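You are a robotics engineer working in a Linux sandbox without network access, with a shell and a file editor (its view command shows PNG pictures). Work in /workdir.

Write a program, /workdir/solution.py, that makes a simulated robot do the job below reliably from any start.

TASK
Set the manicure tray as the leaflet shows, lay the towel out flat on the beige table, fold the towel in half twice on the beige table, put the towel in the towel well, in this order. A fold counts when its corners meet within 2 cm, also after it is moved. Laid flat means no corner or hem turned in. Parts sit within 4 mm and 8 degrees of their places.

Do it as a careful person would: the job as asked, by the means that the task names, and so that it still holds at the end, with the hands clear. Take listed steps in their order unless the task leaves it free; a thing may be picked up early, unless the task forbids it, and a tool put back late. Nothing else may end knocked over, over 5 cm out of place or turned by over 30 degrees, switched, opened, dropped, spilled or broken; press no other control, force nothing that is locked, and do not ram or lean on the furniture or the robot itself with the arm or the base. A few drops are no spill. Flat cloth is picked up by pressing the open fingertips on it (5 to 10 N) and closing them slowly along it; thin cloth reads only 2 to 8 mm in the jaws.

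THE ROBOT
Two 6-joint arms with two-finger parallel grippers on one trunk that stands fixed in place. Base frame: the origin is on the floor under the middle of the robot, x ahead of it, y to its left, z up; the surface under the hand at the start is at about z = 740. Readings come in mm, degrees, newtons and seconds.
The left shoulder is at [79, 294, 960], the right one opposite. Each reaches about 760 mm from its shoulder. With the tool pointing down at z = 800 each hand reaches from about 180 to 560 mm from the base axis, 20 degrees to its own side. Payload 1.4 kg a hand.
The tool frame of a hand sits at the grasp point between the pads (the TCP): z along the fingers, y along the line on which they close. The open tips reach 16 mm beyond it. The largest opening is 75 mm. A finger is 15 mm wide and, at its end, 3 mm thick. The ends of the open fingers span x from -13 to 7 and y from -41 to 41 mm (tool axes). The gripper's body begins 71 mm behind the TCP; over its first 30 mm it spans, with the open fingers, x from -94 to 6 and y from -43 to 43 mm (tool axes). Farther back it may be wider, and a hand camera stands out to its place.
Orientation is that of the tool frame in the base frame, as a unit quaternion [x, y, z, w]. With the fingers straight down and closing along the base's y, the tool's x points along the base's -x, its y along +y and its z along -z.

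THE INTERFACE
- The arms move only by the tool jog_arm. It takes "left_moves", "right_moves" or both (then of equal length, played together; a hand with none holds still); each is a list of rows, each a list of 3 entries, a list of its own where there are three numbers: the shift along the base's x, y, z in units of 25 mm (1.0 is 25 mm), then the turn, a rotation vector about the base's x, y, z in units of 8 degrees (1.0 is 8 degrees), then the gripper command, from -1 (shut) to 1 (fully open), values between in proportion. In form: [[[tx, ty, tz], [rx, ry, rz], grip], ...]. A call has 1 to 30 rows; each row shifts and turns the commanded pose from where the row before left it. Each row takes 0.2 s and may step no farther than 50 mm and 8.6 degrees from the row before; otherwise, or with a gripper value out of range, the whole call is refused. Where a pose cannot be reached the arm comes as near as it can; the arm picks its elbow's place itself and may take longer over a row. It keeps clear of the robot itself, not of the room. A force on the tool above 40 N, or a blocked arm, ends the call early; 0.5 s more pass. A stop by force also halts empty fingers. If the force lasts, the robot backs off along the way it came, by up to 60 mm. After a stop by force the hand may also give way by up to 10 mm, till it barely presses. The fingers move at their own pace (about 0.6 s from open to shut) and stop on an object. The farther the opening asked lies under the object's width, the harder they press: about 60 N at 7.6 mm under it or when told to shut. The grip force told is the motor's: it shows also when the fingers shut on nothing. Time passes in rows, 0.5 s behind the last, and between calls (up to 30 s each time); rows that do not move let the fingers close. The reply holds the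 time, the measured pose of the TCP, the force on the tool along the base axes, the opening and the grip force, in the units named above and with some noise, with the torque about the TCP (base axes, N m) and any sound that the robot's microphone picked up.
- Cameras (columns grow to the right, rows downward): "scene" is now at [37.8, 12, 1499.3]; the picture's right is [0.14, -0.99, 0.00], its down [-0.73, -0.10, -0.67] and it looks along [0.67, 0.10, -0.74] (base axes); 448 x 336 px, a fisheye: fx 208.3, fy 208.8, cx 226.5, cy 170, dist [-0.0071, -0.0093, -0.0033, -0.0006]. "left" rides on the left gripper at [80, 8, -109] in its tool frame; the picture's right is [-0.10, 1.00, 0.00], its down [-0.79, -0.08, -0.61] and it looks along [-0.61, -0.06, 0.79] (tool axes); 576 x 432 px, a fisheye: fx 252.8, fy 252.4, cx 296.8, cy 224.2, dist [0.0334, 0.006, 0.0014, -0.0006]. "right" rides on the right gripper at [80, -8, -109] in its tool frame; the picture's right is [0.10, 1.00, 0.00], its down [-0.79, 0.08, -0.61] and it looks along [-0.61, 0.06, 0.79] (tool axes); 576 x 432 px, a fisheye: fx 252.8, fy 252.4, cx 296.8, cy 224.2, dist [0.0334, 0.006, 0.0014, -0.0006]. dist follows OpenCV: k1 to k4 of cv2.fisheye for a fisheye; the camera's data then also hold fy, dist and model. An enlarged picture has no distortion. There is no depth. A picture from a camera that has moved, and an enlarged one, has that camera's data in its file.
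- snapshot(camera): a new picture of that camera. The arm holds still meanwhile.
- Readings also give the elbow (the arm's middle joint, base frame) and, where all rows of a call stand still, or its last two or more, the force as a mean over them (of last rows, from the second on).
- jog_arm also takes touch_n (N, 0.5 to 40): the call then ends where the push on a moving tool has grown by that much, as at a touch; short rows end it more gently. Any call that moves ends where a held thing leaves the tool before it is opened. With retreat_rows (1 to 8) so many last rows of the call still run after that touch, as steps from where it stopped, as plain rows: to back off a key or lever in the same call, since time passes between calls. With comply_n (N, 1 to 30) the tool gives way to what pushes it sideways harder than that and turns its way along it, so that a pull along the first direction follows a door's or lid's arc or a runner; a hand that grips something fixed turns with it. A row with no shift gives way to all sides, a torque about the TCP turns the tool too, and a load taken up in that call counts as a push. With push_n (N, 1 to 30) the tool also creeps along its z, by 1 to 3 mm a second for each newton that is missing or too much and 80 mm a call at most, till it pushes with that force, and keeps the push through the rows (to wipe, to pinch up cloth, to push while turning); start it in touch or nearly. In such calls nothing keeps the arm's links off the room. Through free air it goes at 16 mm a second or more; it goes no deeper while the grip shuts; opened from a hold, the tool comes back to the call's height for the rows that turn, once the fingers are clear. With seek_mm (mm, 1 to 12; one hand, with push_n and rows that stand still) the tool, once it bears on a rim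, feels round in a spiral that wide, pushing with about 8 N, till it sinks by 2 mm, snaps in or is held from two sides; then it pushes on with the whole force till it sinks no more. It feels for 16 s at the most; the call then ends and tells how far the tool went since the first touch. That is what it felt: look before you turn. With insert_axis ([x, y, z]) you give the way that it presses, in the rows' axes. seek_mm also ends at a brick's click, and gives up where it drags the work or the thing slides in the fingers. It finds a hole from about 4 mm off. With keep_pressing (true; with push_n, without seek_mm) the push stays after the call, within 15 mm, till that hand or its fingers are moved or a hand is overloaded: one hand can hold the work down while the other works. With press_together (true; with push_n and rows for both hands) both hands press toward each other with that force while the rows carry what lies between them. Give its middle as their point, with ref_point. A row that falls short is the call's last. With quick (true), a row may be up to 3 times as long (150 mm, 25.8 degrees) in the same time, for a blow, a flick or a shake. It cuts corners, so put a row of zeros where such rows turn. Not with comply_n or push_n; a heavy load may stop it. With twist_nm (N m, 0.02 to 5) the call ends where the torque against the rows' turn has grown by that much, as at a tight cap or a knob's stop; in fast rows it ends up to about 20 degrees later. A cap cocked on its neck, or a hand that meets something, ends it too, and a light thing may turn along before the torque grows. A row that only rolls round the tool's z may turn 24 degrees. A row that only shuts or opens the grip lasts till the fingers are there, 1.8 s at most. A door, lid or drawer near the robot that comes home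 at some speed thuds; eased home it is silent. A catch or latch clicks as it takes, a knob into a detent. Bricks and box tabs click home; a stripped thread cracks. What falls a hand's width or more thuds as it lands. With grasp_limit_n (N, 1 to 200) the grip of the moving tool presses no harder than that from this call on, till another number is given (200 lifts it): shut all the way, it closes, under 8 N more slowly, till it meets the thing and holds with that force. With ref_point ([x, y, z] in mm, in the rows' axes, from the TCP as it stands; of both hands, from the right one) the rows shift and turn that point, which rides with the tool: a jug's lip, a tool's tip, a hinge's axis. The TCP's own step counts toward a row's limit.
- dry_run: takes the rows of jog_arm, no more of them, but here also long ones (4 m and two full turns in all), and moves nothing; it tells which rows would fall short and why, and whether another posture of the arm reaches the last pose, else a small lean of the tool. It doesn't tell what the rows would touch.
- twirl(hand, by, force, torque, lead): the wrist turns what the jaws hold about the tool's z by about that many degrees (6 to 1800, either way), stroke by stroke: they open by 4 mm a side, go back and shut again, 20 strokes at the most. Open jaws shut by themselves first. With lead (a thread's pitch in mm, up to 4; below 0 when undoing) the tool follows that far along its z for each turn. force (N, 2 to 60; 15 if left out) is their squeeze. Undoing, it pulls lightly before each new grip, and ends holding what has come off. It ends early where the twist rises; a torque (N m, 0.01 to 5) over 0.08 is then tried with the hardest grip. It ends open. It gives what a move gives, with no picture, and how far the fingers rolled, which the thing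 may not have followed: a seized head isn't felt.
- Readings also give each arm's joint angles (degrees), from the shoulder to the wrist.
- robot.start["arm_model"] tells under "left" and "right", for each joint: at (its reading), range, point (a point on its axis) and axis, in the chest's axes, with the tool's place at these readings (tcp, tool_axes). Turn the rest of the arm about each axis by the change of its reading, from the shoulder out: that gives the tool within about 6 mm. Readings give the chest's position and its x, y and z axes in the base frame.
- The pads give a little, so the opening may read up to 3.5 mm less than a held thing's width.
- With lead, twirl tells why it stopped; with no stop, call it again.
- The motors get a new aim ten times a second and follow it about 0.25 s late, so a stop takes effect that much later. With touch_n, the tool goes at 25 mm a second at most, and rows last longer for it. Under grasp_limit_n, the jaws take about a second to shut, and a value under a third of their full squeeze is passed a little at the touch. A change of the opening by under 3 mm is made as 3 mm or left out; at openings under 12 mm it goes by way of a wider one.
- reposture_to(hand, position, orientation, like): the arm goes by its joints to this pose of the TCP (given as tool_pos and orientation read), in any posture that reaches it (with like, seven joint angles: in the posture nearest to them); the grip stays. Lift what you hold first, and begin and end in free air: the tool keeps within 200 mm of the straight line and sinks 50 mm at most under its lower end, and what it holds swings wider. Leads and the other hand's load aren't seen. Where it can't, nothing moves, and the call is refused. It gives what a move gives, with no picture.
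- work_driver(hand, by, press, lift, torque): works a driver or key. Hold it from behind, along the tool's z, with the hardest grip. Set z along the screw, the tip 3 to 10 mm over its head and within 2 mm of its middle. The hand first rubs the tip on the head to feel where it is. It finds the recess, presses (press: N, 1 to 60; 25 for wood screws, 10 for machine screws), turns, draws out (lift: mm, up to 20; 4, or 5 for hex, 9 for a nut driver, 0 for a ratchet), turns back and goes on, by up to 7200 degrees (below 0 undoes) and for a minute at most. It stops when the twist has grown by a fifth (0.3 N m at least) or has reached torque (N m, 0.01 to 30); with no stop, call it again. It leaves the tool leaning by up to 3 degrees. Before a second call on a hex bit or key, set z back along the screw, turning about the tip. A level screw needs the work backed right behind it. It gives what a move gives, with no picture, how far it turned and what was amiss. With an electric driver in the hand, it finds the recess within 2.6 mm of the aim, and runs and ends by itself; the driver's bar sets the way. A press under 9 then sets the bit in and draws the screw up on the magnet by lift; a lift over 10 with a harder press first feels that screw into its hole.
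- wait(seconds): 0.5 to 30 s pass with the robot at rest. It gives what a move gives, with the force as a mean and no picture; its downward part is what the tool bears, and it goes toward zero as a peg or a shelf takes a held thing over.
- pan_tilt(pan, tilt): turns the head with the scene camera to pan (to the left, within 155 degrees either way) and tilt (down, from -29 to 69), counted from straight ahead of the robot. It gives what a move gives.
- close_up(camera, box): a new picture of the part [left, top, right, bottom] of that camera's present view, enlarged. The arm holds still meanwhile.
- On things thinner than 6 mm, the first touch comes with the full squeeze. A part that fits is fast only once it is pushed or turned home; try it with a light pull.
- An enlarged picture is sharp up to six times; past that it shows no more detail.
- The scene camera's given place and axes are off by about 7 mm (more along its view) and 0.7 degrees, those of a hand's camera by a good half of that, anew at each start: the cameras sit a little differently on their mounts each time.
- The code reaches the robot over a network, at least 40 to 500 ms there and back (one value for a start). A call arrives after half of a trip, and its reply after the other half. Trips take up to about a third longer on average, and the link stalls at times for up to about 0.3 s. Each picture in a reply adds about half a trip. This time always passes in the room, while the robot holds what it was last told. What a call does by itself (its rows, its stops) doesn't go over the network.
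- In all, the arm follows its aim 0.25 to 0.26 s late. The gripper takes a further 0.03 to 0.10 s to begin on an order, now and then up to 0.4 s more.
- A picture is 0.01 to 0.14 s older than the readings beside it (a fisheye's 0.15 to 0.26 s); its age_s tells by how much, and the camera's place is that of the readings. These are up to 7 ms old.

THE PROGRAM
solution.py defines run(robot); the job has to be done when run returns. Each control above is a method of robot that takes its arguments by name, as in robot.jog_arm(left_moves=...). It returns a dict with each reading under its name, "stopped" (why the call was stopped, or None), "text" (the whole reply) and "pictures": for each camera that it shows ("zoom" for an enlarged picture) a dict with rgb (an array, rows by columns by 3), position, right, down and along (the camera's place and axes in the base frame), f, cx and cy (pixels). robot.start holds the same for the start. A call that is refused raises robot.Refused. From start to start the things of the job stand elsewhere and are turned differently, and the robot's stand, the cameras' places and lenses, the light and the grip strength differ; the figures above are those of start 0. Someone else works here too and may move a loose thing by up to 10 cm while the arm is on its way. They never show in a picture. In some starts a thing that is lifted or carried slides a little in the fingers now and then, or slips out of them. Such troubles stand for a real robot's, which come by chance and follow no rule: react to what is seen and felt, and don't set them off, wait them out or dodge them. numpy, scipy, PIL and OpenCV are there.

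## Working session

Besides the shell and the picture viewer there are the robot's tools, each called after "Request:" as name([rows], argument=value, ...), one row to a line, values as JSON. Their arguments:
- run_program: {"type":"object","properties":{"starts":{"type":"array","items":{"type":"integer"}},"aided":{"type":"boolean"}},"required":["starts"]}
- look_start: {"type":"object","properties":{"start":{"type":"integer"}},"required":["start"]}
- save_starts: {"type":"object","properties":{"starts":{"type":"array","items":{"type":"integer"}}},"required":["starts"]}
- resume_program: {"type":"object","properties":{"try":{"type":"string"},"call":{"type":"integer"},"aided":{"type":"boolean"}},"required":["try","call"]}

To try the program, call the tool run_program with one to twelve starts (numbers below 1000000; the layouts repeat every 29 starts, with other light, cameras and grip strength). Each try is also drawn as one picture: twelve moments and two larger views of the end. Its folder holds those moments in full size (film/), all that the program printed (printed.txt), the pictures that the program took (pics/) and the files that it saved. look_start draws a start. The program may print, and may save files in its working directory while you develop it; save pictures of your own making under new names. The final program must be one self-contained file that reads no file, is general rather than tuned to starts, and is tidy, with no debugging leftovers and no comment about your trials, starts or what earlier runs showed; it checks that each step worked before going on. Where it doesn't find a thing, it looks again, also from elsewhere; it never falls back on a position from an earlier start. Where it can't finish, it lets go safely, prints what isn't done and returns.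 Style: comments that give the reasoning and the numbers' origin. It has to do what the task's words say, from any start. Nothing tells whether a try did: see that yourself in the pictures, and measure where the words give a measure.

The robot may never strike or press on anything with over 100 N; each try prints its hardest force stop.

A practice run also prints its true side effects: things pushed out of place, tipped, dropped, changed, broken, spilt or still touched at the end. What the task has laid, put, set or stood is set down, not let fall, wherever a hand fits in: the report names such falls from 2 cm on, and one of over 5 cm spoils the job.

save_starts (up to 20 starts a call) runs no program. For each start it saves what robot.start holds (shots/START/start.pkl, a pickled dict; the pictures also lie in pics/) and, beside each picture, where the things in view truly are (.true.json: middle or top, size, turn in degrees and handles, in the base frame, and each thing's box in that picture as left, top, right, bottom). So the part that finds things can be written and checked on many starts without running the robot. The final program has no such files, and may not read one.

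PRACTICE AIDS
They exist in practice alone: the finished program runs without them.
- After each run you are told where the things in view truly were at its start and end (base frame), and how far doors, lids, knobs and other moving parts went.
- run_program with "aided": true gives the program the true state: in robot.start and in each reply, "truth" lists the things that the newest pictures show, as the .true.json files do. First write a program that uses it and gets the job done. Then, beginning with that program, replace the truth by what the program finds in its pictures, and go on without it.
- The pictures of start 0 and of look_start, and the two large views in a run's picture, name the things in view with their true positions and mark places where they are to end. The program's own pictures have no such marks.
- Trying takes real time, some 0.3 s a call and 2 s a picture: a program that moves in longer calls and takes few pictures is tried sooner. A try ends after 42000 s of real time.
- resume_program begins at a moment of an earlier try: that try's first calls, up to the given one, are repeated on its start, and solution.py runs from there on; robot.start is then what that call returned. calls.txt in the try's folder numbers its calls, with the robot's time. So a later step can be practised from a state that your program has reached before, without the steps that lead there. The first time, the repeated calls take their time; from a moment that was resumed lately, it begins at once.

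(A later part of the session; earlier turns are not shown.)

View /workdir/v/m.png

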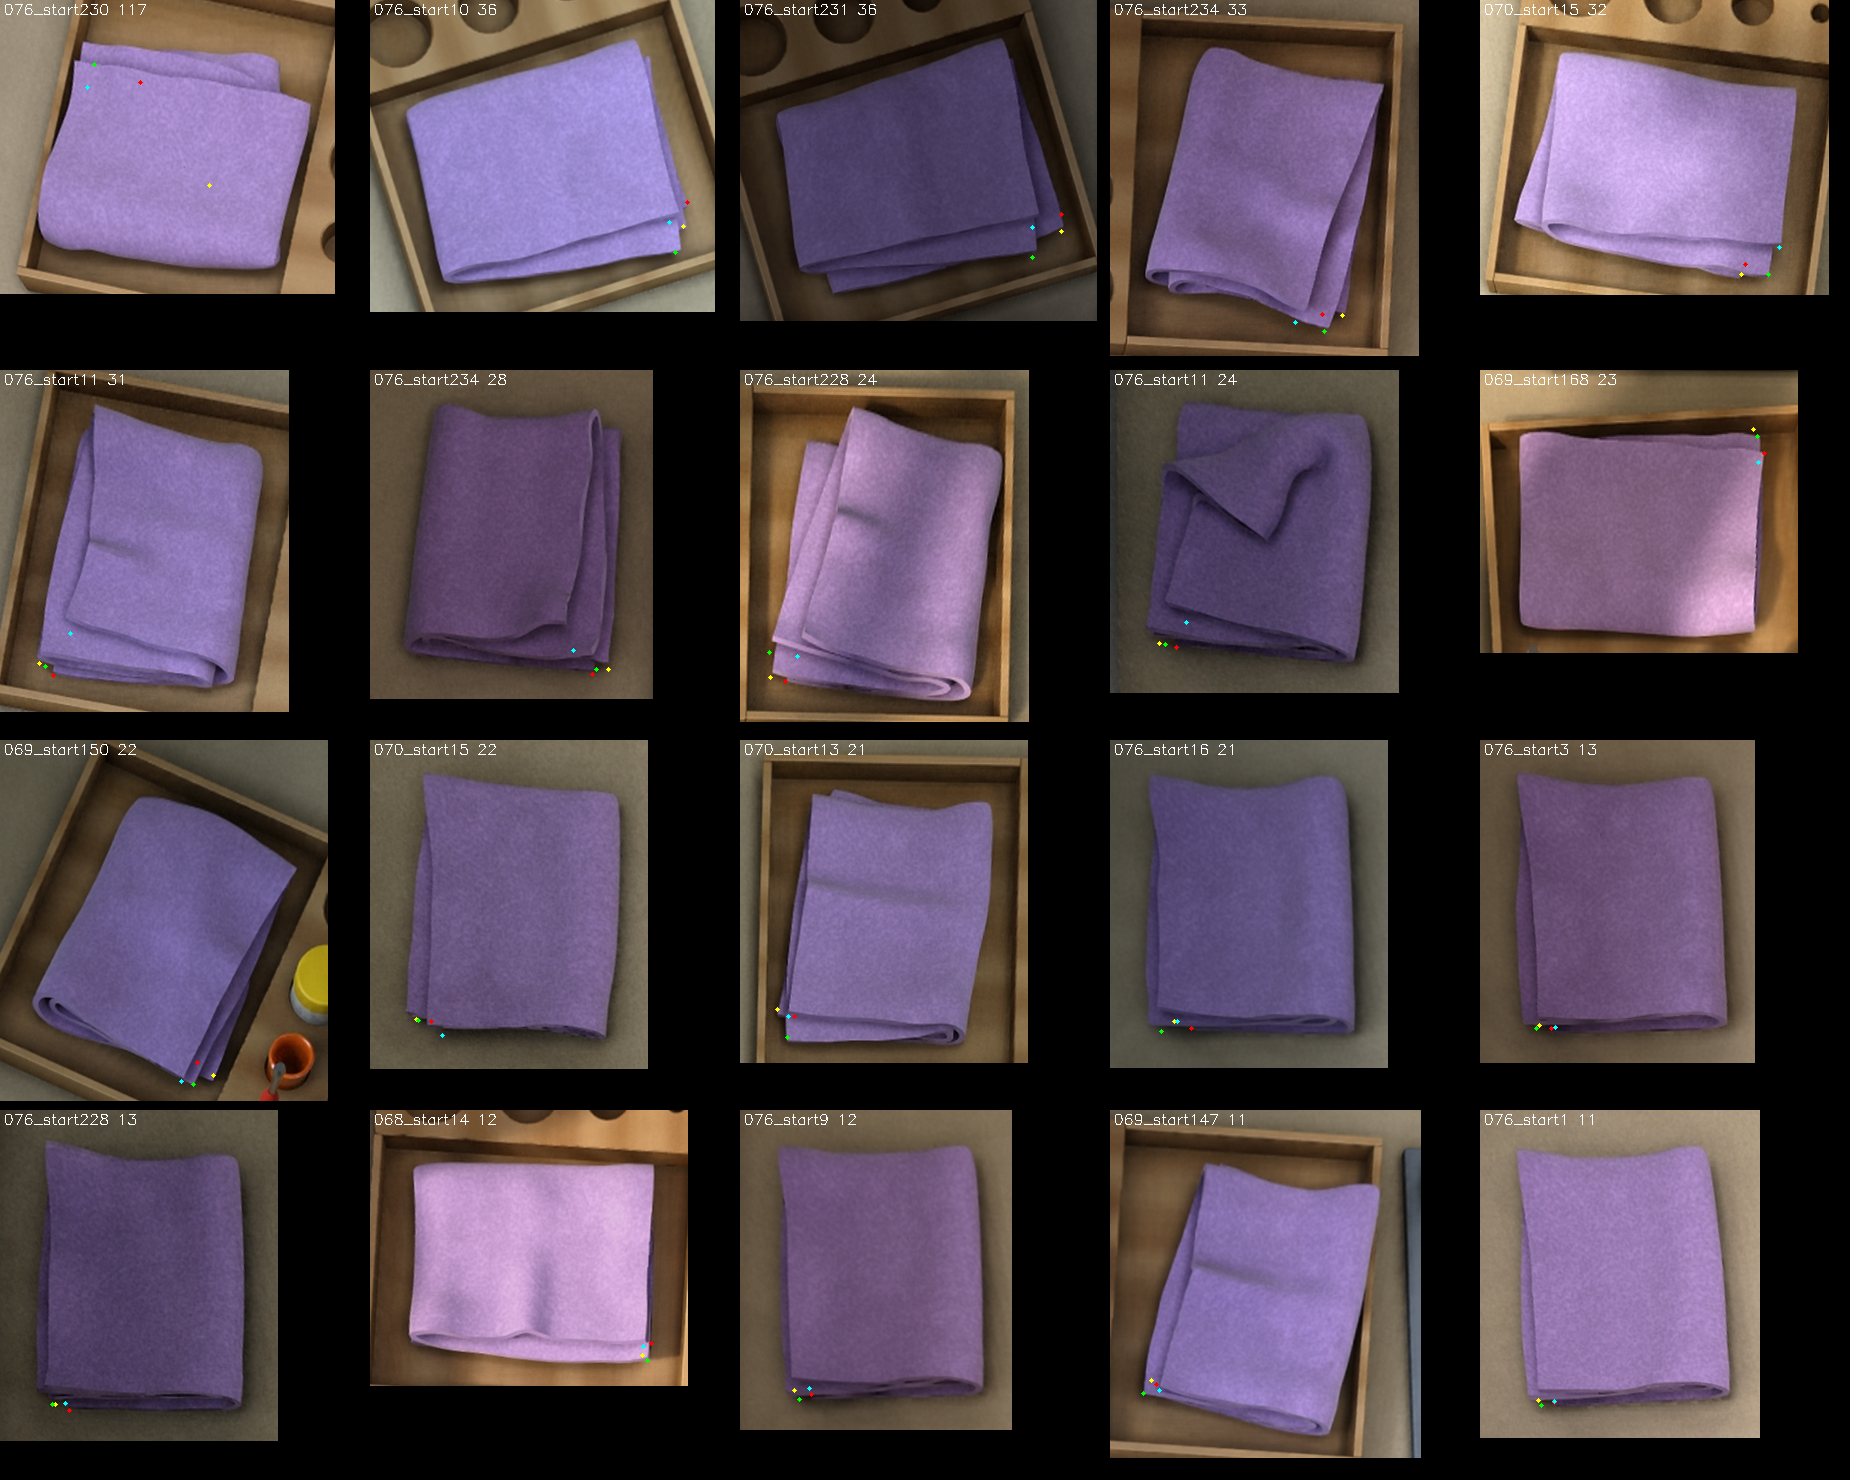

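```bash
cd /workdir && cat tools/f2.py | head -30; python tools/f2.py 060 061 068 069 070 | tail -64
```

```text
# second fold: what the flap's landing error comes from (mm along the way the flap goes)
import sys,re,glob,numpy as np
np.set_printoptions(precision=1,suppress=True,linewidth=160)
rows=[]
for d in sorted(sum((glob.glob('/workdir/runs/%s_*'%b) for b in sys.argv[1:]),[])):
    try: L=open(d+'/log.txt').read().split('\n')
    except: continue
    side=None; c1=None
    for l in L:
        if l.startswith('site') and 'fold' in l: side=int(re.search(r'fold (-?1)',l).group(1))
        m=re.match(r' pinch left \[ *([\d.]+) +([\d.]+) *\] L 2 .*tilt (-?\d+) -> ([\d.]+)',l)
        if m: pin=np.array([float(m.group(1)),float(m.group(2))]); w=float(m.group(4)); tilt=int(m.group(3))
        m=re.match(r"  let \['l miss (\[.*?\]).*?'\] (\[\[.*?\]\]) (\[\[.*\]\])",l)
        if m: miss=np.array(eval(m.group(1)),float); hand=np.array(eval(m.group(2))[0],float); cl=np.array(eval(m.group(3)),float)
        m=re.match(r'(first_fold|second_fold) call \d+ t \d+ (\[\[.*?\]\])',l)
        if not m or side is None: continue
        c=np.array(eval(m.group(2)),float)
        if m.group(1)=='first_fold':
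            o=np.argsort(c[:,1]); R,Lf=o[:2],o[2:]
            bl,tl=sorted(Lf,key=lambda k:c[k,2]); br=[k for k in R if (k-bl)%2][0]; tr=[k for k in R if k!=br][0]
            left=c[bl,:2]-c[br,:2]; left/=np.linalg.norm(left); u=-side*left
            bs,ts,tm,bm=(br,tr,tl,bl) if side>0 else (bl,tl,tr,br); c1=c
        elif c1 is not None:
            f=lambda v: v[:2]@u
            r=[side,f(c[bm]-c[bs]),f(cl[bs]-c1[bs]),f(c[bs]-cl[bs]),f(pin-c1[bm,:2]),f(hand-c1[bs,:2]),f(cl[bm,:2]-hand),f(c[bm]-cl[bm]),w,tilt,f(c1[ts]-c1[bs]),f(c1[tm]-c1[bm])]
            rows.append(r); print(d.split('/')[-1].ljust(13),np.array(r)); c1=None
R=np.array(rows); print('side err Bs_moved Bs_after pin_depth hand-Bs sticks_out springs w tilt Ts Tm'); print(R.mean(0)); print(R.std(0)); print(np.corrcoef(R.T)[1])
060_start118  [ -1.   -9.6  -2.9  -1.   42.4 -48.8 -13.1  48.4  10.7   0.    7.8  11.1]
060_start119  [ -1.   -8.   -8.9  -1.   43.4 -51.3 -33.3  66.6   8.1   0.    8.9  14.2]
060_start121  [ -1.  -14.9  -3.9   0.   43.2 -55.3 -22.   58.4  10.8   0.    1.9   6.9]
060_start123  [ -1.    2.   -6.    0.   42.4 -46.2 -41.5  83.7   7.3  10.    9.7  15.1]
060_start125  [ -1.   -8.   -8.9   0.1  46.1 -50.5 -35.4  69.1   8.8   0.    9.1  15.2]
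060_start127  [ -1.    0.7  -5.   -2.   42.8 -46.3 -38.6  78.6   8.4   0.   10.9  15.2]
060_start128  [ -1.   -6.   -7.   -1.   43.8 -52.8 -27.3  66.1   8.2   0.    3.    4. ]
060_start130  [ -1.   -3.1  -9.   -2.   43.6 -48.  -38.3  72.3   7.4   0.    9.   16.1]
060_start137  [  1.    5.2  -9.1  -0.9  40.7 -49.3 -40.8  85.5   8.7   0.   -1.8   5.4]
060_start141  [ -1.    1.3  -3.9  -1.   44.2 -45.  -16.9  58.4  12.2   0.   11.7  19.5]
060_start143  [ -1.  -10.   -8.   -1.   45.1 -50.  -41.   72.    8.4  30.    5.    8. ]
061_start0    [ -1.    8.9  -5.8  -1.   45.6 -42.4 -38.6  83.    8.8   0.    7.7  12.3]
061_start1    [ -1.    2.   -6.9   0.1  43.1 -46.1 -23.4  64.7   7.5   0.   13.5  22. ]
061_start12   [ -1.   -7.   -3.    0.   45.3 -46.5 -34.4  70.9   8.1   0.    6.1  10.9]
061_start16   [ -1.    6.2  -6.   -1.   42.7 -39.4 -24.3  62.9   6.5   0.   14.1  19.9]
061_start19   [  1.   -3.2 -10.    1.   41.6 -48.5 -43.3  79.7   8.1   0.    1.7   8.2]
061_start21   [  1.   20.2  -8.1   0.9  38.4 -47.   -3.   63.    8.4  10.    2.   -4.6]
061_start26   [  1.  -12.   -5.   -0.   39.6 -51.  -37.1  71.    8.8  10.   -2.    4.6]
061_start4    [ -1.   -7.   -5.   -1.   44.8 -46.5 -29.4  62.9  12.    0.    5.1   9. ]
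061_start5    [  1.    4.9  -9.4   1.3  42.6 -50.2 -37.2  84.2   8.6  10.    4.1   7.6]
068_start0    [ -1.   -2.1  -5.9  -1.   44.  -39.6 -37.   67.6   8.4   0.   10.9  14.3]
068_start0    [ -1.    3.1  -4.1  -0.9  43.3 -40.9 -37.6  76.6   8.2   0.   10.7  15.1]
068_start10   [ -1.   -0.1  -9.   -1.   42.9 -43.1 -36.4  69.4   8.1  10.    9.8  12.2]
068_start10   [ -1.    3.   -5.   -1.   44.5 -43.5 -37.9  78.5   8.1   0.    9.   14.9]
068_start14   [ -1.    1.9  -9.    0.   43.4 -40.1 -38.2  71.3   7.7   0.    9.9  15. ]
068_start2    [ -1.    9.6  -3.   -1.   43.1 -44.4 -15.1  65.1   7.8   0.   12.8  17.3]
068_start23   [  1.    4.   -5.    0.9  41.  -37.5 -37.3  74.8   8.2   0.   11.3  19. ]
068_start26   [  1.    5.9  -9.    0.   43.3 -39.9 -45.1  81.9   8.5   0.    8.8  15.1]
068_start3    [ -1.    5.   -7.9   0.1  43.  -42.5 -37.5  77.2   6.2   0.    9.8  16.2]
068_start5    [  1.   14.4 -11.5   0.   41.5 -44.  -35.1  81.9   6.8  10.   11.6  17.1]
068_start8    [ -1.    0.9  -5.   -1.   45.3 -43.2 -23.1  61.3   9.    0.    9.7  13. ]
068_start9    [ -1.    6.7  -6.8  -0.9  45.6 -43.5 -31.5  74.    8.6   0.    7.9  12. ]
069_start147  [ -1.   -2.9  -8.   -0.   42.7 -48.2 -32.6  69.8   8.4   0.    6.1  14. ]
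069_start149  [ -1.    4.1  -9.1  -0.   44.4 -44.5 -33.2  72.7   7.7   0.    9.1  14.8]
069_start150  [  1.   -4.5  -6.3   0.   40.6 -48.4 -50.1  87.7   7.6  10.    9.3  16.5]
069_start152  [ -1.   10.  -12.    0.   45.6 -43.5 -44.2  85.7   7.7  10.    5.9  12.9]
069_start154  [ -1.   -3.   -8.    0.   45.9 -47.5 -29.6  66.1   8.8   0.    7.9  16. ]
069_start158  [ -1.   -4.   -6.9  -1.   46.2 -46.9 -31.5  66.5   8.6   0.    6.   11. ]
069_start160  [ -1.   -3.   -6.   -1.   44.2 -44.4 -32.8  67.2   7.9   0.   10.9  18.1]
069_start166  [  1.   -5.9  -7.1   0.   42.3 -51.8 -43.   81.7   7.   10.    5.1  11. ]
069_start168  [  1.   -1.   -6.   -0.   43.3 -44.9 -42.9  80.7   7.5   0.    9.2  17.3]
070_start1    [ -1.   -1.2  -6.9   1.1  44.3 -42.2 -36.7  71.8   7.5   0.   13.7  16.3]
070_start11   [  1.   -3.4  -6.1   0.2  42.4 -47.9 -42.2  80.8   8.    0.    8.8  13.8]
070_start13   [ -1.    2.9  -7.    0.   44.  -43.6 -32.9  72.5   7.6   0.   13.8  21.4]
070_start15   [ -1.   -4.   -6.   -1.   46.4 -47.2 -38.6  74.8   9.1   0.   10.1  16. ]
070_start16   [ -1.    1.9  -6.9  -1.   43.6 -41.6 -37.8  73.4   7.6   0.   12.9  15.1]
070_start23   [  1.   -1.7  -5.2  -0.1  41.2 -45.1 -42.3  80.4   7.3   0.    7.5  15.2]
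070_start28   [ -1.    0.1  -6.   -0.1  44.4 -44.4 -29.2  67.6   8.6   0.    7.1   8. ]
070_start4    [ -1.    1.1  -4.   -0.   43.7 -45.2 -29.4  71.7   8.4   0.    8.   18.8]
070_start6    [ -1.    5.2  -7.1  -0.   46.1 -43.9 -36.5  78.5   7.2   0.    7.1  11.8]
070_start7    [ -1.    1.6  -8.9  -1.   42.5 -44.8 -30.   66.4   8.   10.   10.9  15.5]
070_start9    [ -1.    0.6  -5.9  -0.9  44.4 -44.7 -38.8  77.4   7.4   0.   10.6  18.4]
side err Bs_moved Bs_after pin_depth hand-Bs sticks_out springs w tilt Ts Tm
[ -0.5   0.1  -6.8  -0.4  43.5 -45.7 -33.9  72.6   8.3   2.5   8.3  13.5]
[0.9 6.4 2.1 0.7 1.7 3.7 8.7 8.1 1.1 5.5 3.6 4.8]
[ 0.1  1.  -0.3  0.2 -0.2  0.6  0.2  0.3 -0.4 -0.   0.3  0.1]
```

```bash
cd /workdir && wc -l src/*.py && cat fin.sh bf.sh b.sh r.sh sm.sh && cat src/o_fold.py
```

```text
   131 src/a_geom.py
    42 src/b_cam.py
    61 src/c_edges.py
   127 src/d_tray.py
   287 src/e_arm.py
   214 src/f_room.py
   269 src/g_rig.py
   218 src/h_part.py
   197 src/i_find.py
   539 src/j_set.py
   285 src/m_cloth.py
   488 src/n_towel.py
   212 src/o_fold.py
    26 src/z_main.py
  3096 total
#!/bin/bash
cd /workdir; cat src/[a-z]_*.py > solution.py; python -m pyflakes solution.py 2>/dev/null; python - <<'P'
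import symtable,builtins,re
s=open('/workdir/solution.py').read(); compile(s,'s','exec')
top=symtable.symtable(s,'s','exec'); names={x.get_name() for x in top.get_symbols() if x.is_assigned() or x.is_imported() or x.is_namespace()}|set(dir(builtins))
def walk(t):
    for x in t.get_symbols():
        if x.is_global() and x.is_referenced() and x.get_name() not in names: print('UNDEFINED',x.get_name(),'in',t.get_name())
    for c in t.get_children(): walk(c)
walk(top)
for n in set(re.findall(r'def (\w+)',s))|set(re.findall(r'^([A-Z_]+)\b',s,re.M)):
    if len(re.findall(r'\b%s\b'%n,s))<2 and not n.startswith('__') and n!='run': print('UNUSED',n)
print(len(s.split('\n')),'lines, longest',max(map(len,s.split('\n'))), 'truth' in s, 'open(' in s)
P
#!/bin/bash
# full job with logging
cd /workdir; (sed 's/^def run(/def main(/' src/z_main.py; cat ${1:-exp30.py}) > /tmp/full.py; ./b.sh /tmp/full.py $2
#!/bin/bash
cd /workdir; python - > /tmp/cals.py <<'E'
import glob,pickle,numpy as np
L=lambda x: x.tolist() if isinstance(x,np.ndarray) else [L(y) for y in x] if isinstance(x,(list,tuple)) else x
d={f.split('start')[1].split('/')[0]:L(pickle.load(open(f,'rb'))) for f in sorted(glob.glob('runs/*/cal.pkl'))}
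print('CALS=%r'%list(d.values()))
E
cat /tmp/cals.py tools/devcloth.py $1 > /tmp/e.py; python tools/build.py /tmp/e.py $2
#!/bin/bash
cd /workdir; date; d=runs/$(ls runs | tail -1); echo $d; cat $d/log.txt; ls $d/s[0-9]*.png >/dev/null 2>&1 && python tools/mont.py v/m.png 4 0.85 $d/s[0-9]*.png
#!/bin/bash
# one-line summaries of a batch
cd /workdir; b=${1:-$(ls runs | tail -1 | cut -c1-3)}; date
for d in $(ls -d runs/${b}_* | sort -t t -k3 -n); do s=${d#*start}; echo "== $s (L$((s%29))): $(grep -E ' call [0-9]+ t [0-9]+ \[\[' $d/log.txt | awk '{printf "%s ", $1}')"
grep -E 'PARTS|^Tray|STOP |EXC|CAP|^Towel|^Stopped|^Done|^Not done|DONE|TROUBLE' $d/log.txt | cut -c1-110 | tr '\n' '|'; echo
python3 - $d <<'P'
import sys,re
L=open(sys.argv[1]+'/log.txt').read().split('\n'); o=[]
for a,b in zip(L,L[1:]):
    if b.startswith('   GAPS'):
        g=sorted(map(float,re.search(r'\[(.*?)\]',b).group(1).split())); o.append('%s %d'%(a.split()[0][:6],g[1] if a.startswith('first') else g[-1]))
print('   gaps',*o)
P
done


# Length and width of the towel folded once and twice, with the layers' thickness and the tubes at the creases.
FOLDED = {1: (175.0, 270.0), 2: (182.0, 142.0)}
# In the second fold the inner layer needs 22 mm less cloth: half a turn round a layer and the air beside it.
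# So that this does not add up at one corner, the first fold lays its hem half of that toward the side that stays.
SHIFT = 11.0
EDGE_DEPTH = 44.0                               # the second fold pins both layers this far from their edge
PILE_DEPTH = 58.0                               # four layers need this much to buckle up between the fingers


class Folding:
    """Folds the flat towel twice and puts it in the well.

    Each flap is let go a little above the layer under it: there the pinched loop springs
    open freely, while on the cloth it would stay as a wave or drag that layer along."""

    def __init__(self, setting):
        self.setting, self.rig, self.towel = setting, setting.rig, Towel(setting.rig)
        self.hands, self.arm = self.towel.hands, self.towel.left
        self.folds, self.redone, self.aim, self.true, self.opened = 0, 0, SHIFT, False, False
        self.tray = self.well = self.to_holes = self.side = self.site = self.far_edge = None

    def follow_tray(self):
        """Looks whether the tray is still in its place, and lays the work out anew if it is not."""
        self.rig.rest_both()
        with contextlib.suppress(Trouble):
            self.setting.follow_tray()
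        if self.tray is None or np.abs(wrap(self.rig.tray - self.tray)).max() > 8:
            self.tray, self.towel.site = self.rig.tray, self.towel.choose_site()
            self.side, self.site = self.choose_site()
        R, p = tray_pose(self.rig.tray)
        self.well, self.to_holes = (p + R @ at(WELL_CENTRE, 0))[:2], R[:2, 1]

    def edge_hold(self, side, middle, ahead, length, width):
        """Where the second fold takes the left edge (side 1) or the right one: both layers, near its middle."""
        outward = side * left_of(ahead)
        return middle + (70 - length / 2) * ahead + (width / 2 - EDGE_DEPTH) * outward, -outward, EDGE_DEPTH + 14, 2, 10

    def choose_site(self):
        """The side at which the second fold starts, and a site with room for that even if the towel lands 12 mm off."""
        best = np.inf, 1, self.towel.site
        for cost, site in sites(self.rig, 210):
            for side in (1, -1):
                total = cost + 0.5 * max(290 - site.origin[0], 0)
                for off in (12, 0):
                    ways = total < best[0] and self.hands.pinches(self.arm, *self.edge_hold(side, site.at(100, 130 + side * off), site.ahead, 172, 266))
                    total += 0.12 * ways[0].cost if ways else 50 if off else np.inf
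                best = min(best, (total, side, site), key=lambda choice: choice[0])
        return best[1:]

    def count_folds(self, outline):
        """Only a towel that has been laid flat and folded counts; a heap may have the same outline."""
        sizes = outline.rectangle()[2]
        like = [times for times, size in FOLDED.items() if np.abs(sizes - size).max() < 24 and outline.area > 0.8 * sizes.prod()]
        return like[0] if like and self.folds else 0

    def near_corner(self, outline, side):
        """The folded towel's near left corner (side 1) or its near right one, and the ways ahead and outward there."""
        middle, ahead, (length, width) = outline.rectangle()
        return middle - length / 2 * ahead + width / 2 * side * left_of(ahead), ahead, side * left_of(ahead)

    def first_fold_error(self, outline):
        """By how many mm the upper hem is shifted too far, from the towel's width and from the strip that it bares.

        Flush layers look 260 mm wide, and 3.5 mm more if the upper one stands out on the left, away from the head."""
        stands_out = 1.2 * (outline.sides()[2][1] - 261.7 + 1.7 * self.side)
        return (stands_out + self.towel.set_back(outline, *self.near_corner(outline, self.side)) + 2) / 2 - SHIFT

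    def second_fold_gap(self, outline):
        """About how far apart the four corners lie, by the top layer's two edges and by how far the flap has overshot."""
        corner, ahead, outward = self.near_corner(outline, -self.side)
        gaps = [self.towel.set_back(outline, corner, ahead, outward), self.towel.set_back(outline, corner, -outward, -ahead) - 1]
        if self.far_edge is not None:
            # The pinch draws the whole towel 6 mm its way, and that edge stood out by half the shift before.
            gaps.append((outline.points[outline.nearest(self.far_edge + 10 * outward)] - self.far_edge) @ outward + 6 + SHIFT / 2)
        return max(gaps)

    def is_true(self, outline):
        """Whether the corners meet with a margin for the next move. Each fold that is made anew is judged more mildly."""
        if np.abs(outline.rectangle()[2] - FOLDED[self.folds]).max() > 14:
            return False
        if self.folds == 2:
            return self.second_fold_gap(outline) < min(18 + 0.4 * self.redone, 20)
        error = self.first_fold_error(outline)
        if abs(error) < 5.8 + 0.6 * self.redone:
            return True
        # About half of such an error comes from the arms' postures, and would come again.
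        self.aim = np.clip(self.aim - error / 2, SHIFT - 5, SHIFT + 5)
        return False

    def unfolding(self, outline):
        """The step that opens the towel by its top layer alone, and with what; None if the hands cannot get at that.

        A loose layer is 6 mm thick, and the outer finger keeps some mm clear of those that are to stay."""
        corner, ahead, outward = self.near_corner(outline, -self.side)
        holds = [[(mm, corner + (DEPTH + 5) * ahead - across * outward, ahead, DEPTH + 19, 2 * self.folds, 30)
                  for mm in (18, 32, 48) for across in [abs(end - mm) + 4 + 12 * (self.folds == 2)]] for end in (0, TOWEL_SHORT - 4)]
        if self.folds == 2:
            holds = [hold[1:] for hold in holds[0] if self.hands.pinches(self.arm, *hold[1:])]
            return holds and (self.towel.draw_corner, (holds[0], 24.0))
        hem = Hem(outline.end(left_of(ahead) - ahead), outline.end(-left_of(ahead) - ahead))
        hem.ends, hem.skim = holds[::self.side], 10.5
        return self.towel.plan_hem(hem) and (self.towel.lay_flat, (hem,))

    def beyond_well(self, outline):
        """By how many mm the outline passes the well's rim."""
        return (np.abs((outline.points - self.well) @ np.c_[left_of(self.to_holes), self.to_holes]) - WELL_HALF).max()

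    def first_fold(self, hem):
        """Hangs the towel from its near hem, lays its lower half down, and brings the held hem back to the free one."""
        towel, site = self.towel, self.site
        towel.take_hem(hem)
        towel.carry_hem(hem, [(40, HANG + 45), (-10, HANG + 45)], 24, still=4, site=site)
        # The way goes a little too far at first, so that the free hem is drawn out flat.
        towel.carry_hem(hem, [(0, HANG + 10), (70, HANG - 10), (140, HANG - 55), (225, 122), (205, 132)], 14, 1, site=site)
        # The left upper arm may hide the free hem's left corner, so the hem is followed from the right one.
        outline = towel.see()
        corner = outline.end(-site.ahead - site.left)
        side = outline.stretch(corner.index - 220, corner.index - 15)
        across = unit(side[:60].mean(0) - side[-60:].mean(0))
        if not corner.crisp or np.ptp(side @ left_of(across)) > 9 or across @ site.left < 0.95:
            towel.lay_down(hem, HANG)
            raise Trouble("the free hem has not come down flat")
        # Pinched corners land 6 mm to the left of where they are aimed.
        landed = Site(side.mean(0) + ((corner.xy - side.mean(0)) @ across - 6 - self.aim * self.side) * across, -left_of(across))
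        self.folds = 1
        # A taut hem would make the corners jump as they are let go.
        hem.across[towel.left] -= TAUT
        towel.carry_hem(hem, [(166, 130), (104, 86), (DEPTH - 1, DROP)], 10, 1, site=landed)
        self.hands.settle()
        self.hands.let_go({arm: -landed.ahead for arm in hem.holds})

    def second_fold(self, outline):
        """Takes both layers at a side edge, near their corners, and lays them over on the other edge."""
        middle, ahead, (length, width) = outline.sides()
        hold = self.edge_hold(self.side, middle, ahead, length, width)
        outward, reach = -hold[1], width / 2 - EDGE_DEPTH
        near = hold[0] - reach * outward
        self.hands.take(self.arm, *hold, check=self.towel.still_there)
        self.far_edge = outline.points[outline.nearest(middle + (22 - length / 2) * ahead - width / 2 * outward)]
        # The inner layers stand out, and seen from the head, more so on the left; the outer one is aimed short of them.
        short = 13.5 - 2.5 * self.side
        # Up and down at about 45 degrees the flap hangs slack and pulls at nothing.
        way = [(0.8 * reach, 30), (0, reach + 14), (short - 6 - 0.55 * reach, 0.45 * reach + 30), (short - reach, 44)]
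        self.hands.carry({self.arm: [at(near + s * outward + 2 * ahead, TABLE_Z + z) for s, z in way]}, 10, {self.arm: -outward}, 2)
        self.hands.settle()
        self.hands.let_go({self.arm: -outward})

    def put_in_well(self, outline):
        """Carries the towel by its four hems, which keeps them in place, and draws it in over a rim so that it trails."""
        arm, hands, floor = self.arm, self.hands, TABLE_Z + TRAY_FLOOR
        middle, ahead, (length, _) = outline.rectangle()
        hold, hang, lengthwise = length / 2 - PILE_DEPTH, length - PILE_DEPTH, left_of(self.to_holes)
        pinch = hands.take(arm, middle - hold * ahead, ahead, PILE_DEPTH + 15, 4.7, 10, check=self.towel.still_there)
        over = middle + (0.6 * hang - hold) * ahead
        hands.carry({arm: [at(middle + (10 - hold) * ahead, TABLE_Z + 50), at(over, TABLE_Z + hang + 15), at(over, 1000)]}, 14, {arm: ahead}, 2)
        for lead in sorted((lengthwise, -lengthwise), key=lambda way: abs(wrap(pinch.closing(-way) - 90 - arm.heading(self.well)))):
            way = [at(self.well + (hold + s) * lead, z) for s, z in
                   ((-200, 1000), (-200, floor + hang + 50), (-130, floor + 125), (-55, floor + 72), (0, floor + 36))]
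            try:
                hands.carry({arm: way}, 12, {arm: -lead}, 2, exact=True)
                return hands.let_go({arm: lead})
            except NoWay:
                continue
        hands.carry({arm: [at(over, TABLE_Z + hang + 50), at(middle - (hold + 20) * ahead, TABLE_Z + 36)]}, 12, {arm: ahead}, 2)
        hands.let_go({arm: -ahead})
        raise Trouble("the hand finds no way into the well")

    def choose(self, outline, done):
        """The next step, and with what."""
        towel = self.towel
        opening = self.folds > 0 and done[-1] in (towel.lay_flat, towel.draw_corner)
        folded, self.folds = self.folds > 0 and not opening, self.count_folds(outline)
        # A towel that still looks folded after it was opened has a corner caught underneath.
        self.opened = self.folds > 0 and (opening or self.opened)
        if self.folds:
            stuck, self.true = self.opened or done[-4:] == [None] * 4, not self.opened and self.is_true(outline)
            back = (stuck or not self.true) and done[-6:] != [None] * 6 and self.unfolding(outline)
            self.far_edge, self.redone = None, self.redone + bool(back)
            if back:
                return back
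            if not stuck:
                return self.second_fold if self.folds == 1 else self.put_in_well, (outline,)
        step, arguments = towel.next_step(outline, done, folded or self.opened)
        if step == towel.lay_flat and towel.is_flat(outline) and towel.plan_hem(*arguments, self.site):
            return self.first_fold, arguments
        return step, arguments

    def finish(self):
        """Looks, and takes the step that what it sees calls for, till the towel is in the well.

        Tells whether its corners were seen to meet."""
        towel, done = self.towel, []
        for _ in range(80):
            try:
                if done[-1:] == [self.put_in_well]:
                    if self.beyond_well(towel.look(TABLE_Z + 22)) < 12:
                        return self.true
                    raise Trouble("it lies over the well's rim")
                self.follow_tray()
                step, arguments = self.choose(towel.look(), done)
                step(*arguments)
                done.append(step)
            except Trouble as trouble:
                print("Towel:", trouble)
                done.append(None)
                with contextlib.suppress(Trouble):
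                    towel.put_down()
            if self.hands.held:
                raise Trouble("the towel cannot be laid down again")
        raise Trouble("the towel would not lie flat and fold")
```

```bash
cd /workdir && cat src/m_cloth.py
```

```text
CLOTH_Z = TABLE_Z + 4.0                         # the top of one layer
LAYER = 3.0                                     # one layer's thickness under a finger
# Let go from this height, a pinched loop springs open; on the table it would stay as a wave or roll under.
DROP = 34.0


class Pinch:
    """Where the hand stands as it closes on cloth.

    On a heap (no layers given) both fingers close on xy. At a hem the inner finger
    pins the layers at xy while the outer one sweeps along the table and pushes them up.
    If that one skims so many mm over the table, the layers under it stay where they are."""

    def __init__(self, xy, inward, yaw, pitch, opening, layers, skim):
        self.xy, self.inward, self.opening, self.layers, self.skim = np.array(xy[:2]), inward, opening, layers, skim
        self.yaw, self.pitch, self.R, self.edge = yaw, pitch, tool_R(yaw, pitch), np.clip(0.6 * pitch - 3, -9, 6)
        self.hold = np.array([self.edge, 0.0, 13.0])        # where the cloth leaves the fingers (tool axes)
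        self.cost = self.askew = 0.0

    def pose(self, width):
        # The hand leans so that both fingers bear, till the cloth has buckled up between them.
        width = max(width, 5.0 + 2 * LAYER * self.layers)
        turn = rot(np.cross(self.inward, UP) * math.asin((LAYER * self.layers - self.skim) / max(width, 0.6 * self.opening)))
        middle = at(self.xy, TABLE_Z + LAYER * max(self.layers, 1)) - turn @ self.inward * width / 2 * (self.layers > 0)
        return middle - turn @ self.R @ [self.edge, 0, TIP], turn @ self.R

    def hover(self):
        p, R = self.pose(self.opening)
        return p + 45 * UP, R

    def turned(self, inward):
        """The tool's axes once the cloth is turned, lying level, to run along inward."""
        return rz(direction(inward) - direction(self.inward) + self.askew) @ self.R

    def closing(self, inward):
        return direction(self.turned(inward)[:, 1])


class Postures:
    """Ways for an arm to hold cloth at about one point, with their costs."""

    def __init__(self, points, axes, joints, gaps, cost=None, shapes=None):
        self.points, self.axes, self.joints, self.gaps, self.cost, self.shapes = points, axes, joints, gaps, cost, shapes


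class Carriage:
    """The postures in which an arm can hold cloth along a way, and the best run through them."""

    PITCH, ROLL, SPIN = combinations([-20, -10, 0, 12, 25, 38, 50, 62, 75, 90], [-40, -25, -12, 0, 12, 25, 40], range(-108, 109, 18))
    # Where the hand has no room, the cloth may be held this far off the way.
    DODGES = np.array([[0, 0, 0], [0, 15, 8], [0, -15, 0], [0, 0, 25], [-30, 10, 0], [0, 15, 45], [-60, 15, 10], [0, 0, 75]], float)

    LEANS = np.array([ry(a) @ rx(b) for a in (-30, -20, -10, 0, 10, 20, 30) for b in (-12, 0, 12)])

    def __init__(self, room, arm, pinch, points, inward, level):
        self.layers = [Postures(points[:1], arm.pose()[1][None], arm.joints()[None], room.gaps_to_things(arm, [arm.joints()], 10.0)[0])]
        hold, wanted = pinch.hold, pinch.R if inward is None else pinch.turned(inward)
        for k, point in enumerate(points[1:], 1):
            R = np.vstack([tool_R(arm.heading(point), self.PITCH, self.ROLL) @ rz(self.SPIN), wanted @ self.LEANS])
            # Jaws that end turned against the cloth, or that slant it, leave it twisted.
            late = (k / (len(points) - 1)) ** 4
            slant, turn = np.degrees(np.arccos(np.clip(R[:, 2] @ wanted[2], -1, 1))), wrap(direction(R[..., 1]) - direction(wanted[:, 1]))
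            awkward = (0, late, 1)[level] * 0.025 * slant ** 2 + (inward is not None) * late * (0.02 * turn ** 2 + 0.5 * (level > 0) * np.abs(turn))
            found = []
            for dodge in self.DODGES:
                joints = arm.inverse(point + dodge - R @ hold, R)
                # Only postures that the arm can get to from the last point are worth testing.
                some = (arm.margin(joints) > 3) & (spatial.distance.cdist(joints, self.layers[-1].joints, "chebyshev").min(1) < 45)
                if some.any():
                    gaps, (centres, radii) = room.gaps_to_things(arm, joints[some], 10.0)
                    cost = awkward[some] + strain(arm, joints[some]) + nearness(gaps) + (0.4 + 0.6 * late) * np.linalg.norm(dodge)
                    best = np.argsort(cost)[:400]
                    found.append((np.tile(point + dodge, (len(best), 1)), R[some][best], joints[some][best], gaps[best],
                                  cost[best], centres[:, best].swapaxes(0, 1)))
                    if cost.min() < 25 + 0.7 * np.linalg.norm(dodge):
                        break
            if not found:
                raise NoWay("the cloth cannot be carried so far")
            *columns, centres = map(np.concatenate, zip(*found))
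            self.layers.append(Postures(*columns, (centres.swapaxes(0, 1), radii)))
        self.keys = self.shapes = None

    def choose(self, others=None, caution=0.0):
        """Picks tool axes that change little and keep clear of the other arm's shapes."""
        best, backs = np.zeros(1), []
        for k, (last, layer) in enumerate(zip(self.layers, self.layers[1:])):
            turn = np.arccos(np.clip((layer.axes.reshape(-1, 9) @ last.axes.reshape(-1, 9).T - 1) / 2, -1, 1))
            # The camera, 150 mm from the cloth, must not swing farther than there is room at both ends.
            swing = np.clip(150 * turn - np.clip(layer.gaps[:, None], 8, None) - np.clip(last.gaps, 8, None), 0, None)
            total = (best + 0.008 * np.degrees(turn) ** 2 + 0.05 * swing ** 2
                     + 0.002 * spatial.distance.cdist(layer.joints, last.joints, "sqeuclidean"))
            best = total.min(1) + layer.cost + (nearness(gaps_between(layer.shapes, others[k]) - caution) if others else 0)
            backs.append(total.argmin(1))
        k, self.keys, self.shapes = best.argmin(), [], []
        for layer, back in zip(self.layers[:0:-1], backs[::-1]):
            self.keys.insert(0, (layer.points[k], layer.axes[k]))
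            self.shapes.insert(0, (layer.shapes[0][:, k], layer.shapes[1]))
            k = back[k]
        self.keys.insert(0, (self.layers[0].points[0], self.layers[0].axes[0]))


class ClothHands:
    """Pinching, carrying and letting go of cloth with one hand or both."""

    def __init__(self, rig):
        self.rig, self.room = rig, rig.room
        self.held = {}                          # the pinch of each arm that holds cloth
        self.ends = {}

    def pinches(self, arm, xy, inward, opening, layers=0, give=40, end=None, beside=(), skim=0.0):
        """The ways to pinch at xy, closing within give degrees of inward, the best first.

        With end, (place, inward), the wrist must also have room to turn the cloth that way;
        beside are the shapes of the other arm where that is to come."""
        found = []
        for off, sense, pitch in zip(*combinations(range(-give, give + 1, 10), (-90, 90), (-30, -20, -10, 0, 10, 20, 30, 38, 44, 49))):
            way = rz(off) @ at(inward, 0)
            pinch = Pinch(xy, way, direction(way) + sense, pitch, opening, layers, skim)
            pinch.askew, pinch.cost = off, 16 * (off / max(give, 1)) ** 2 + 0.012 * pitch ** 2 * (1.5 if pitch < 0 else 1)
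            if end:
                pinch.cost += min(0.1 * max(abs(wrap(pinch.closing(end[1]) - 90 - arm.heading(end[0]))) - 95, 0) ** 2, 120)
            found.append(pinch)
        costs = np.array([pinch.cost for pinch in found])
        for width, poses in ((opening, [p.hover() for p in found]), (opening, [p.pose(opening) for p in found]),
                             (10.0, [p.pose(10.0) for p in found])):
            joints = arm.inverse(*map(np.array, zip(*poses)))
            costs[arm.margin(joints) < 2] = np.inf
            some = costs < 300
            if some.any():
                gaps, shapes = self.room.gaps_to_things(arm, joints[some], width)
                for other in [self.room.other_arm(arm), *beside]:
                    gaps = np.minimum(gaps, gaps_between(shapes, other))
                costs[some] += (nearness(gaps) + strain(arm, joints[some])) / 3
        if end and layers and some.any():
            # A hand that has to slant at the end lets its corner fall some mm off.
            R, holds = (np.array(column)[some] for column in zip(*[(pinch.turned(end[1]), pinch.hold) for pinch in found]))
            joints = arm.inverse(at(end[0], TABLE_Z + DROP) - np.einsum("kij,kj->ki", R, holds), R)
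            costs[some] += np.minimum(nearness(self.room.gaps_to_things(arm, joints, 10.0)[0]) + strain(arm, joints), 20)
        for pinch, cost in zip(found, costs):
            pinch.cost = cost
        return [found[k] for k in np.argsort(costs) if costs[k] < 300]

    def take(self, arm, xy, inward, opening, layers=0, give=40, end=None, beside=(), check=None, skim=0.0):
        """Pinches the cloth; jaws that stay empty try again, wider and deeper.

        A heap looks longer than it is by its height's shadow, so there they try nearer to the head."""
        for more in (0.0, 7.0, 14.0):
            deeper = xy + more * (inward if layers else -3 * unit(xy))
            ways = self.pinches(arm, deeper, inward, min(opening + more, 75.0), layers, give, end, beside, skim)
            for pinch in ways[:2] + ways[3::4][:4]:
                try:
                    down = [arm.inverse(*pinch.pose(mm)) for mm in (pinch.opening, 10.0)]
                    self.room.travel(arm, arm.inverse(*pinch.hover()), pinch.opening, then=down)
                    break
                except NoWay:
                    continue
            else:
                raise Trouble("the %s hand cannot get at the cloth" % arm.hand)
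            if check and not more:
                check()
            self.held[arm] = pinch
            width = self.pinch(arm, pinch)
            # One layer mostly reads 4 to 6 mm, and two read 7 or more.
            if EMPTY + 0.5 < width < (6.8 if skim and more < 14 else 12 + 2 * layers):
                return pinch
            skim += 2.5 * np.sign(skim * (width - 5))
            self.let_go({arm: np.zeros(2)}, width + 30)
            if width > 12:
                # From a thick bunch the towel would stand out sideways and sweep over the tray.
                raise Trouble("the %s hand took a whole bunch" % arm.hand)
        raise Trouble("the %s hand got no cloth" % arm.hand)

    def pinch(self, arm, pinch):
        """Presses the open tips on the cloth and closes them slowly; returns what the jaws read."""
        p, R = pinch.pose(pinch.opening)
        arm.through([(p + 12 * UP, R)], step=12.0)
        arm.settle(p + 12 * UP, R, mm=1.5, tries=2)
        way = arm.commands(arm.solve(line([arm.pose(), (p, R)], 4.0)))
        push = arm.pressing([0, 0, -max(6.0, 3.5 + pinch.layers)])
        widths = list(np.arange(pinch.opening - 4, 4, -4.0)) + [0.0] * 3
        closing = arm.commands(arm.solve([pinch.pose(mm) for mm in widths]), arm.inverse(p, R))
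        try:
            drive({arm: (way + [way[-1] + push * k for k in (0.5, 1, 1)] + [q + push for q in closing],
                         [grip_for(mm) for mm in [pinch.opening] * (3 + len(way)) + widths])}, grasp_limit_n=200)
        except Trouble:
            if arm.opening >= EMPTY:
                raise
        return arm.opening

    def holding(self, arm):
        p, R = arm.pose()
        return p + R @ self.held[arm].hold

    def plan_carry(self, ways, spacing, step, inward, level):
        """True joint angles for each row, {arm: joints}, that take the cloth along its ways."""
        points = {arm: np.vstack([self.holding(arm), way]) for arm, way in ways.items()}
        length = np.max([np.linalg.norm(np.diff(p, axis=0), axis=1) for p in points.values()], 0)
        marks = np.concatenate([[0.0]] + [k + np.linspace(0, 1, int(mm / spacing) + 2)[1:] for k, mm in enumerate(length)])
        runs = {arm: Carriage(self.room, arm, self.held[arm], np.array([np.interp(marks, np.arange(len(p)), c) for c in p.T]).T,
                              inward and inward[arm], level) for arm, p in points.items()}
        first, second = list(runs.values())[0], list(runs.values())[-1]
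        if first is second:
            first.choose([self.room.other_arm(*ways)] * len(marks), self.room.caution)
        else:
            # Each arm in turn makes the best of where the other has chosen to be.
            second.choose()
            for one, other in ((first, second), (second, first)) * 2:
                one.choose(other.shapes, self.room.caution)
        keys = {arm: run.keys for arm, run in runs.items()}
        rows = np.max([[max(mm / step, deg / 6.0, 0.5) for mm, deg in map(pose_gap, way[:-1], way[1:])] for way in keys.values()], 0)
        ends = np.r_[0, np.cumsum(rows)]
        # Speed rises over the first three rows and falls over the last three, so that the cloth swings little.
        count = int(ends[-1]) + 4
        speed = np.minimum(1, np.minimum(np.arange(count) + 1, count - np.arange(count)) / 4)
        times = np.interp(np.cumsum(speed) / speed.sum() * ends[-1], ends, np.arange(len(ends)))
        poses = {arm: [between(way[k], way[k + 1], t - k) for t in times for k in [min(int(t), len(way) - 2)]] for arm, way in keys.items()}
        return {arm: arm.solve([(p - R @ self.held[arm].hold, R) for p, R in way]) for arm, way in poses.items()}

    def cleared(self, arm, joints):
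        """The way, bent round what it would graze between its planned points; None if 40 mm do not suffice."""
        need = min(self.room.gaps_to_things(arm, [arm.joints()], 10.0)[0][0], 6.0) - 5

        def lacks(way):
            return np.maximum(need - self.room.gaps_to_things(arm, way, 10.0)[0], 0) + 100 * (arm.margin(way) < -2)

        joints = np.array(joints)
        for _ in range(5):
            if not lacks(joints).any():
                return list(joints)
            (p, R), bump = arm.forward(joints), np.exp(-((np.arange(len(joints)) - lacks(joints).argmax()) / 3.0) ** 2)
            joints = min((arm.inverse(p + np.outer(bump, d), R) for d in 10 * np.vstack([np.eye(3), -np.eye(3)])), key=lambda way: lacks(way).sum())
        return None

    def carry(self, ways, step=20.0, inward=None, level=0, still=2, exact=False):
        """Takes the held cloth through points, {arm: points}, the hands in step with each other.

        With inward, {arm: direction}, the hands turn the cloth so; with level 1 it ends level, with 2 it stays so.
        With exact, nothing moves unless they can end within 18 mm and 15 degrees of what is asked."""
        for caution, spacing in ((0.0, 65.0), (10.0, 40.0), (24.0, 28.0)):
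            with self.room.careful(caution):
                joints = self.plan_carry(ways, spacing, step, inward, level)
            joints = {arm: self.cleared(arm, way) for arm, way in joints.items()}
            if all(joints.values()) and allowed(joints):
                break
        else:
            raise NoWay("no clear way to carry the cloth")
        for arm, way in joints.items() if exact else ():
            (p, R), pinch = arm.forward(way[-1]), self.held[arm]
            if np.linalg.norm(p + R @ pinch.hold - ways[arm][-1]) > 18 or abs(wrap(direction(R[:, 1]) - pinch.closing(inward[arm]))) > 15:
                raise NoWay("the hand cannot bring the cloth there")
        commands = {arm: arm.commands(way) for arm, way in joints.items()}
        self.ends = {arm: arm.forward(way[-1]) for arm, way in joints.items()}
        drive({arm: (way + way[-1:] * still, [arm.grip] * (len(way) + still)) for arm, way in commands.items()})
        if min(arm.opening for arm in ways) < EMPTY:
            raise Trouble("the cloth slipped out")

    def settle(self):
        """Makes up for what the hands have fallen short of the end of their last way."""
        for arm, pose in self.ends.items():
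            arm.settle(*pose, mm=1.5, tries=2)

    def let_go(self, ways, opening=50.0, wipe=0.0):
        """Opens with the inner finger at rest, then wipes the hem outward and rises; {arm: outward}."""
        plans = {}
        for arm, outward in ways.items():
            p, R = arm.pose()
            out = at(outward, 0)
            spread = (opening - arm.opening) / 2 * abs(R[:, 1] @ out)
            offsets = [out * spread * t for t in (0.2, 0.5, 0.8, 1, 1)] + [out * (spread + wipe * t) + 8 * UP for t in (0, 0.33, 0.66, 1)]
            offsets += [offsets[-1] + mm * UP for mm in (10, 25, 45)]
            joints = [arm.joints()]
            least = min(self.room.gaps(arm, joints, opening)[0] - 1, 12.0)
            for d in offsets:
                # Where a thing or a joint's limit is in the way, the hand only rises.
                here = arm.forward(joints[-1])[0]
                for q in (arm.inverse(p + d, R), arm.inverse(at(here, p[2] + d[2]), R), joints[-1]):
                    if arm.margin(q) > 0 and self.room.gaps(arm, [q], opening)[0] > least:
                        break
                joints.append(q)
            widths = arm.opening + (opening - arm.opening) * np.minimum(1, np.arange(1, len(joints)) / 3.5)
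            plans[arm] = arm.commands(joints[1:]), [grip_for(mm) for mm in widths]
            self.held.pop(arm, None)
        drive(plans)
```

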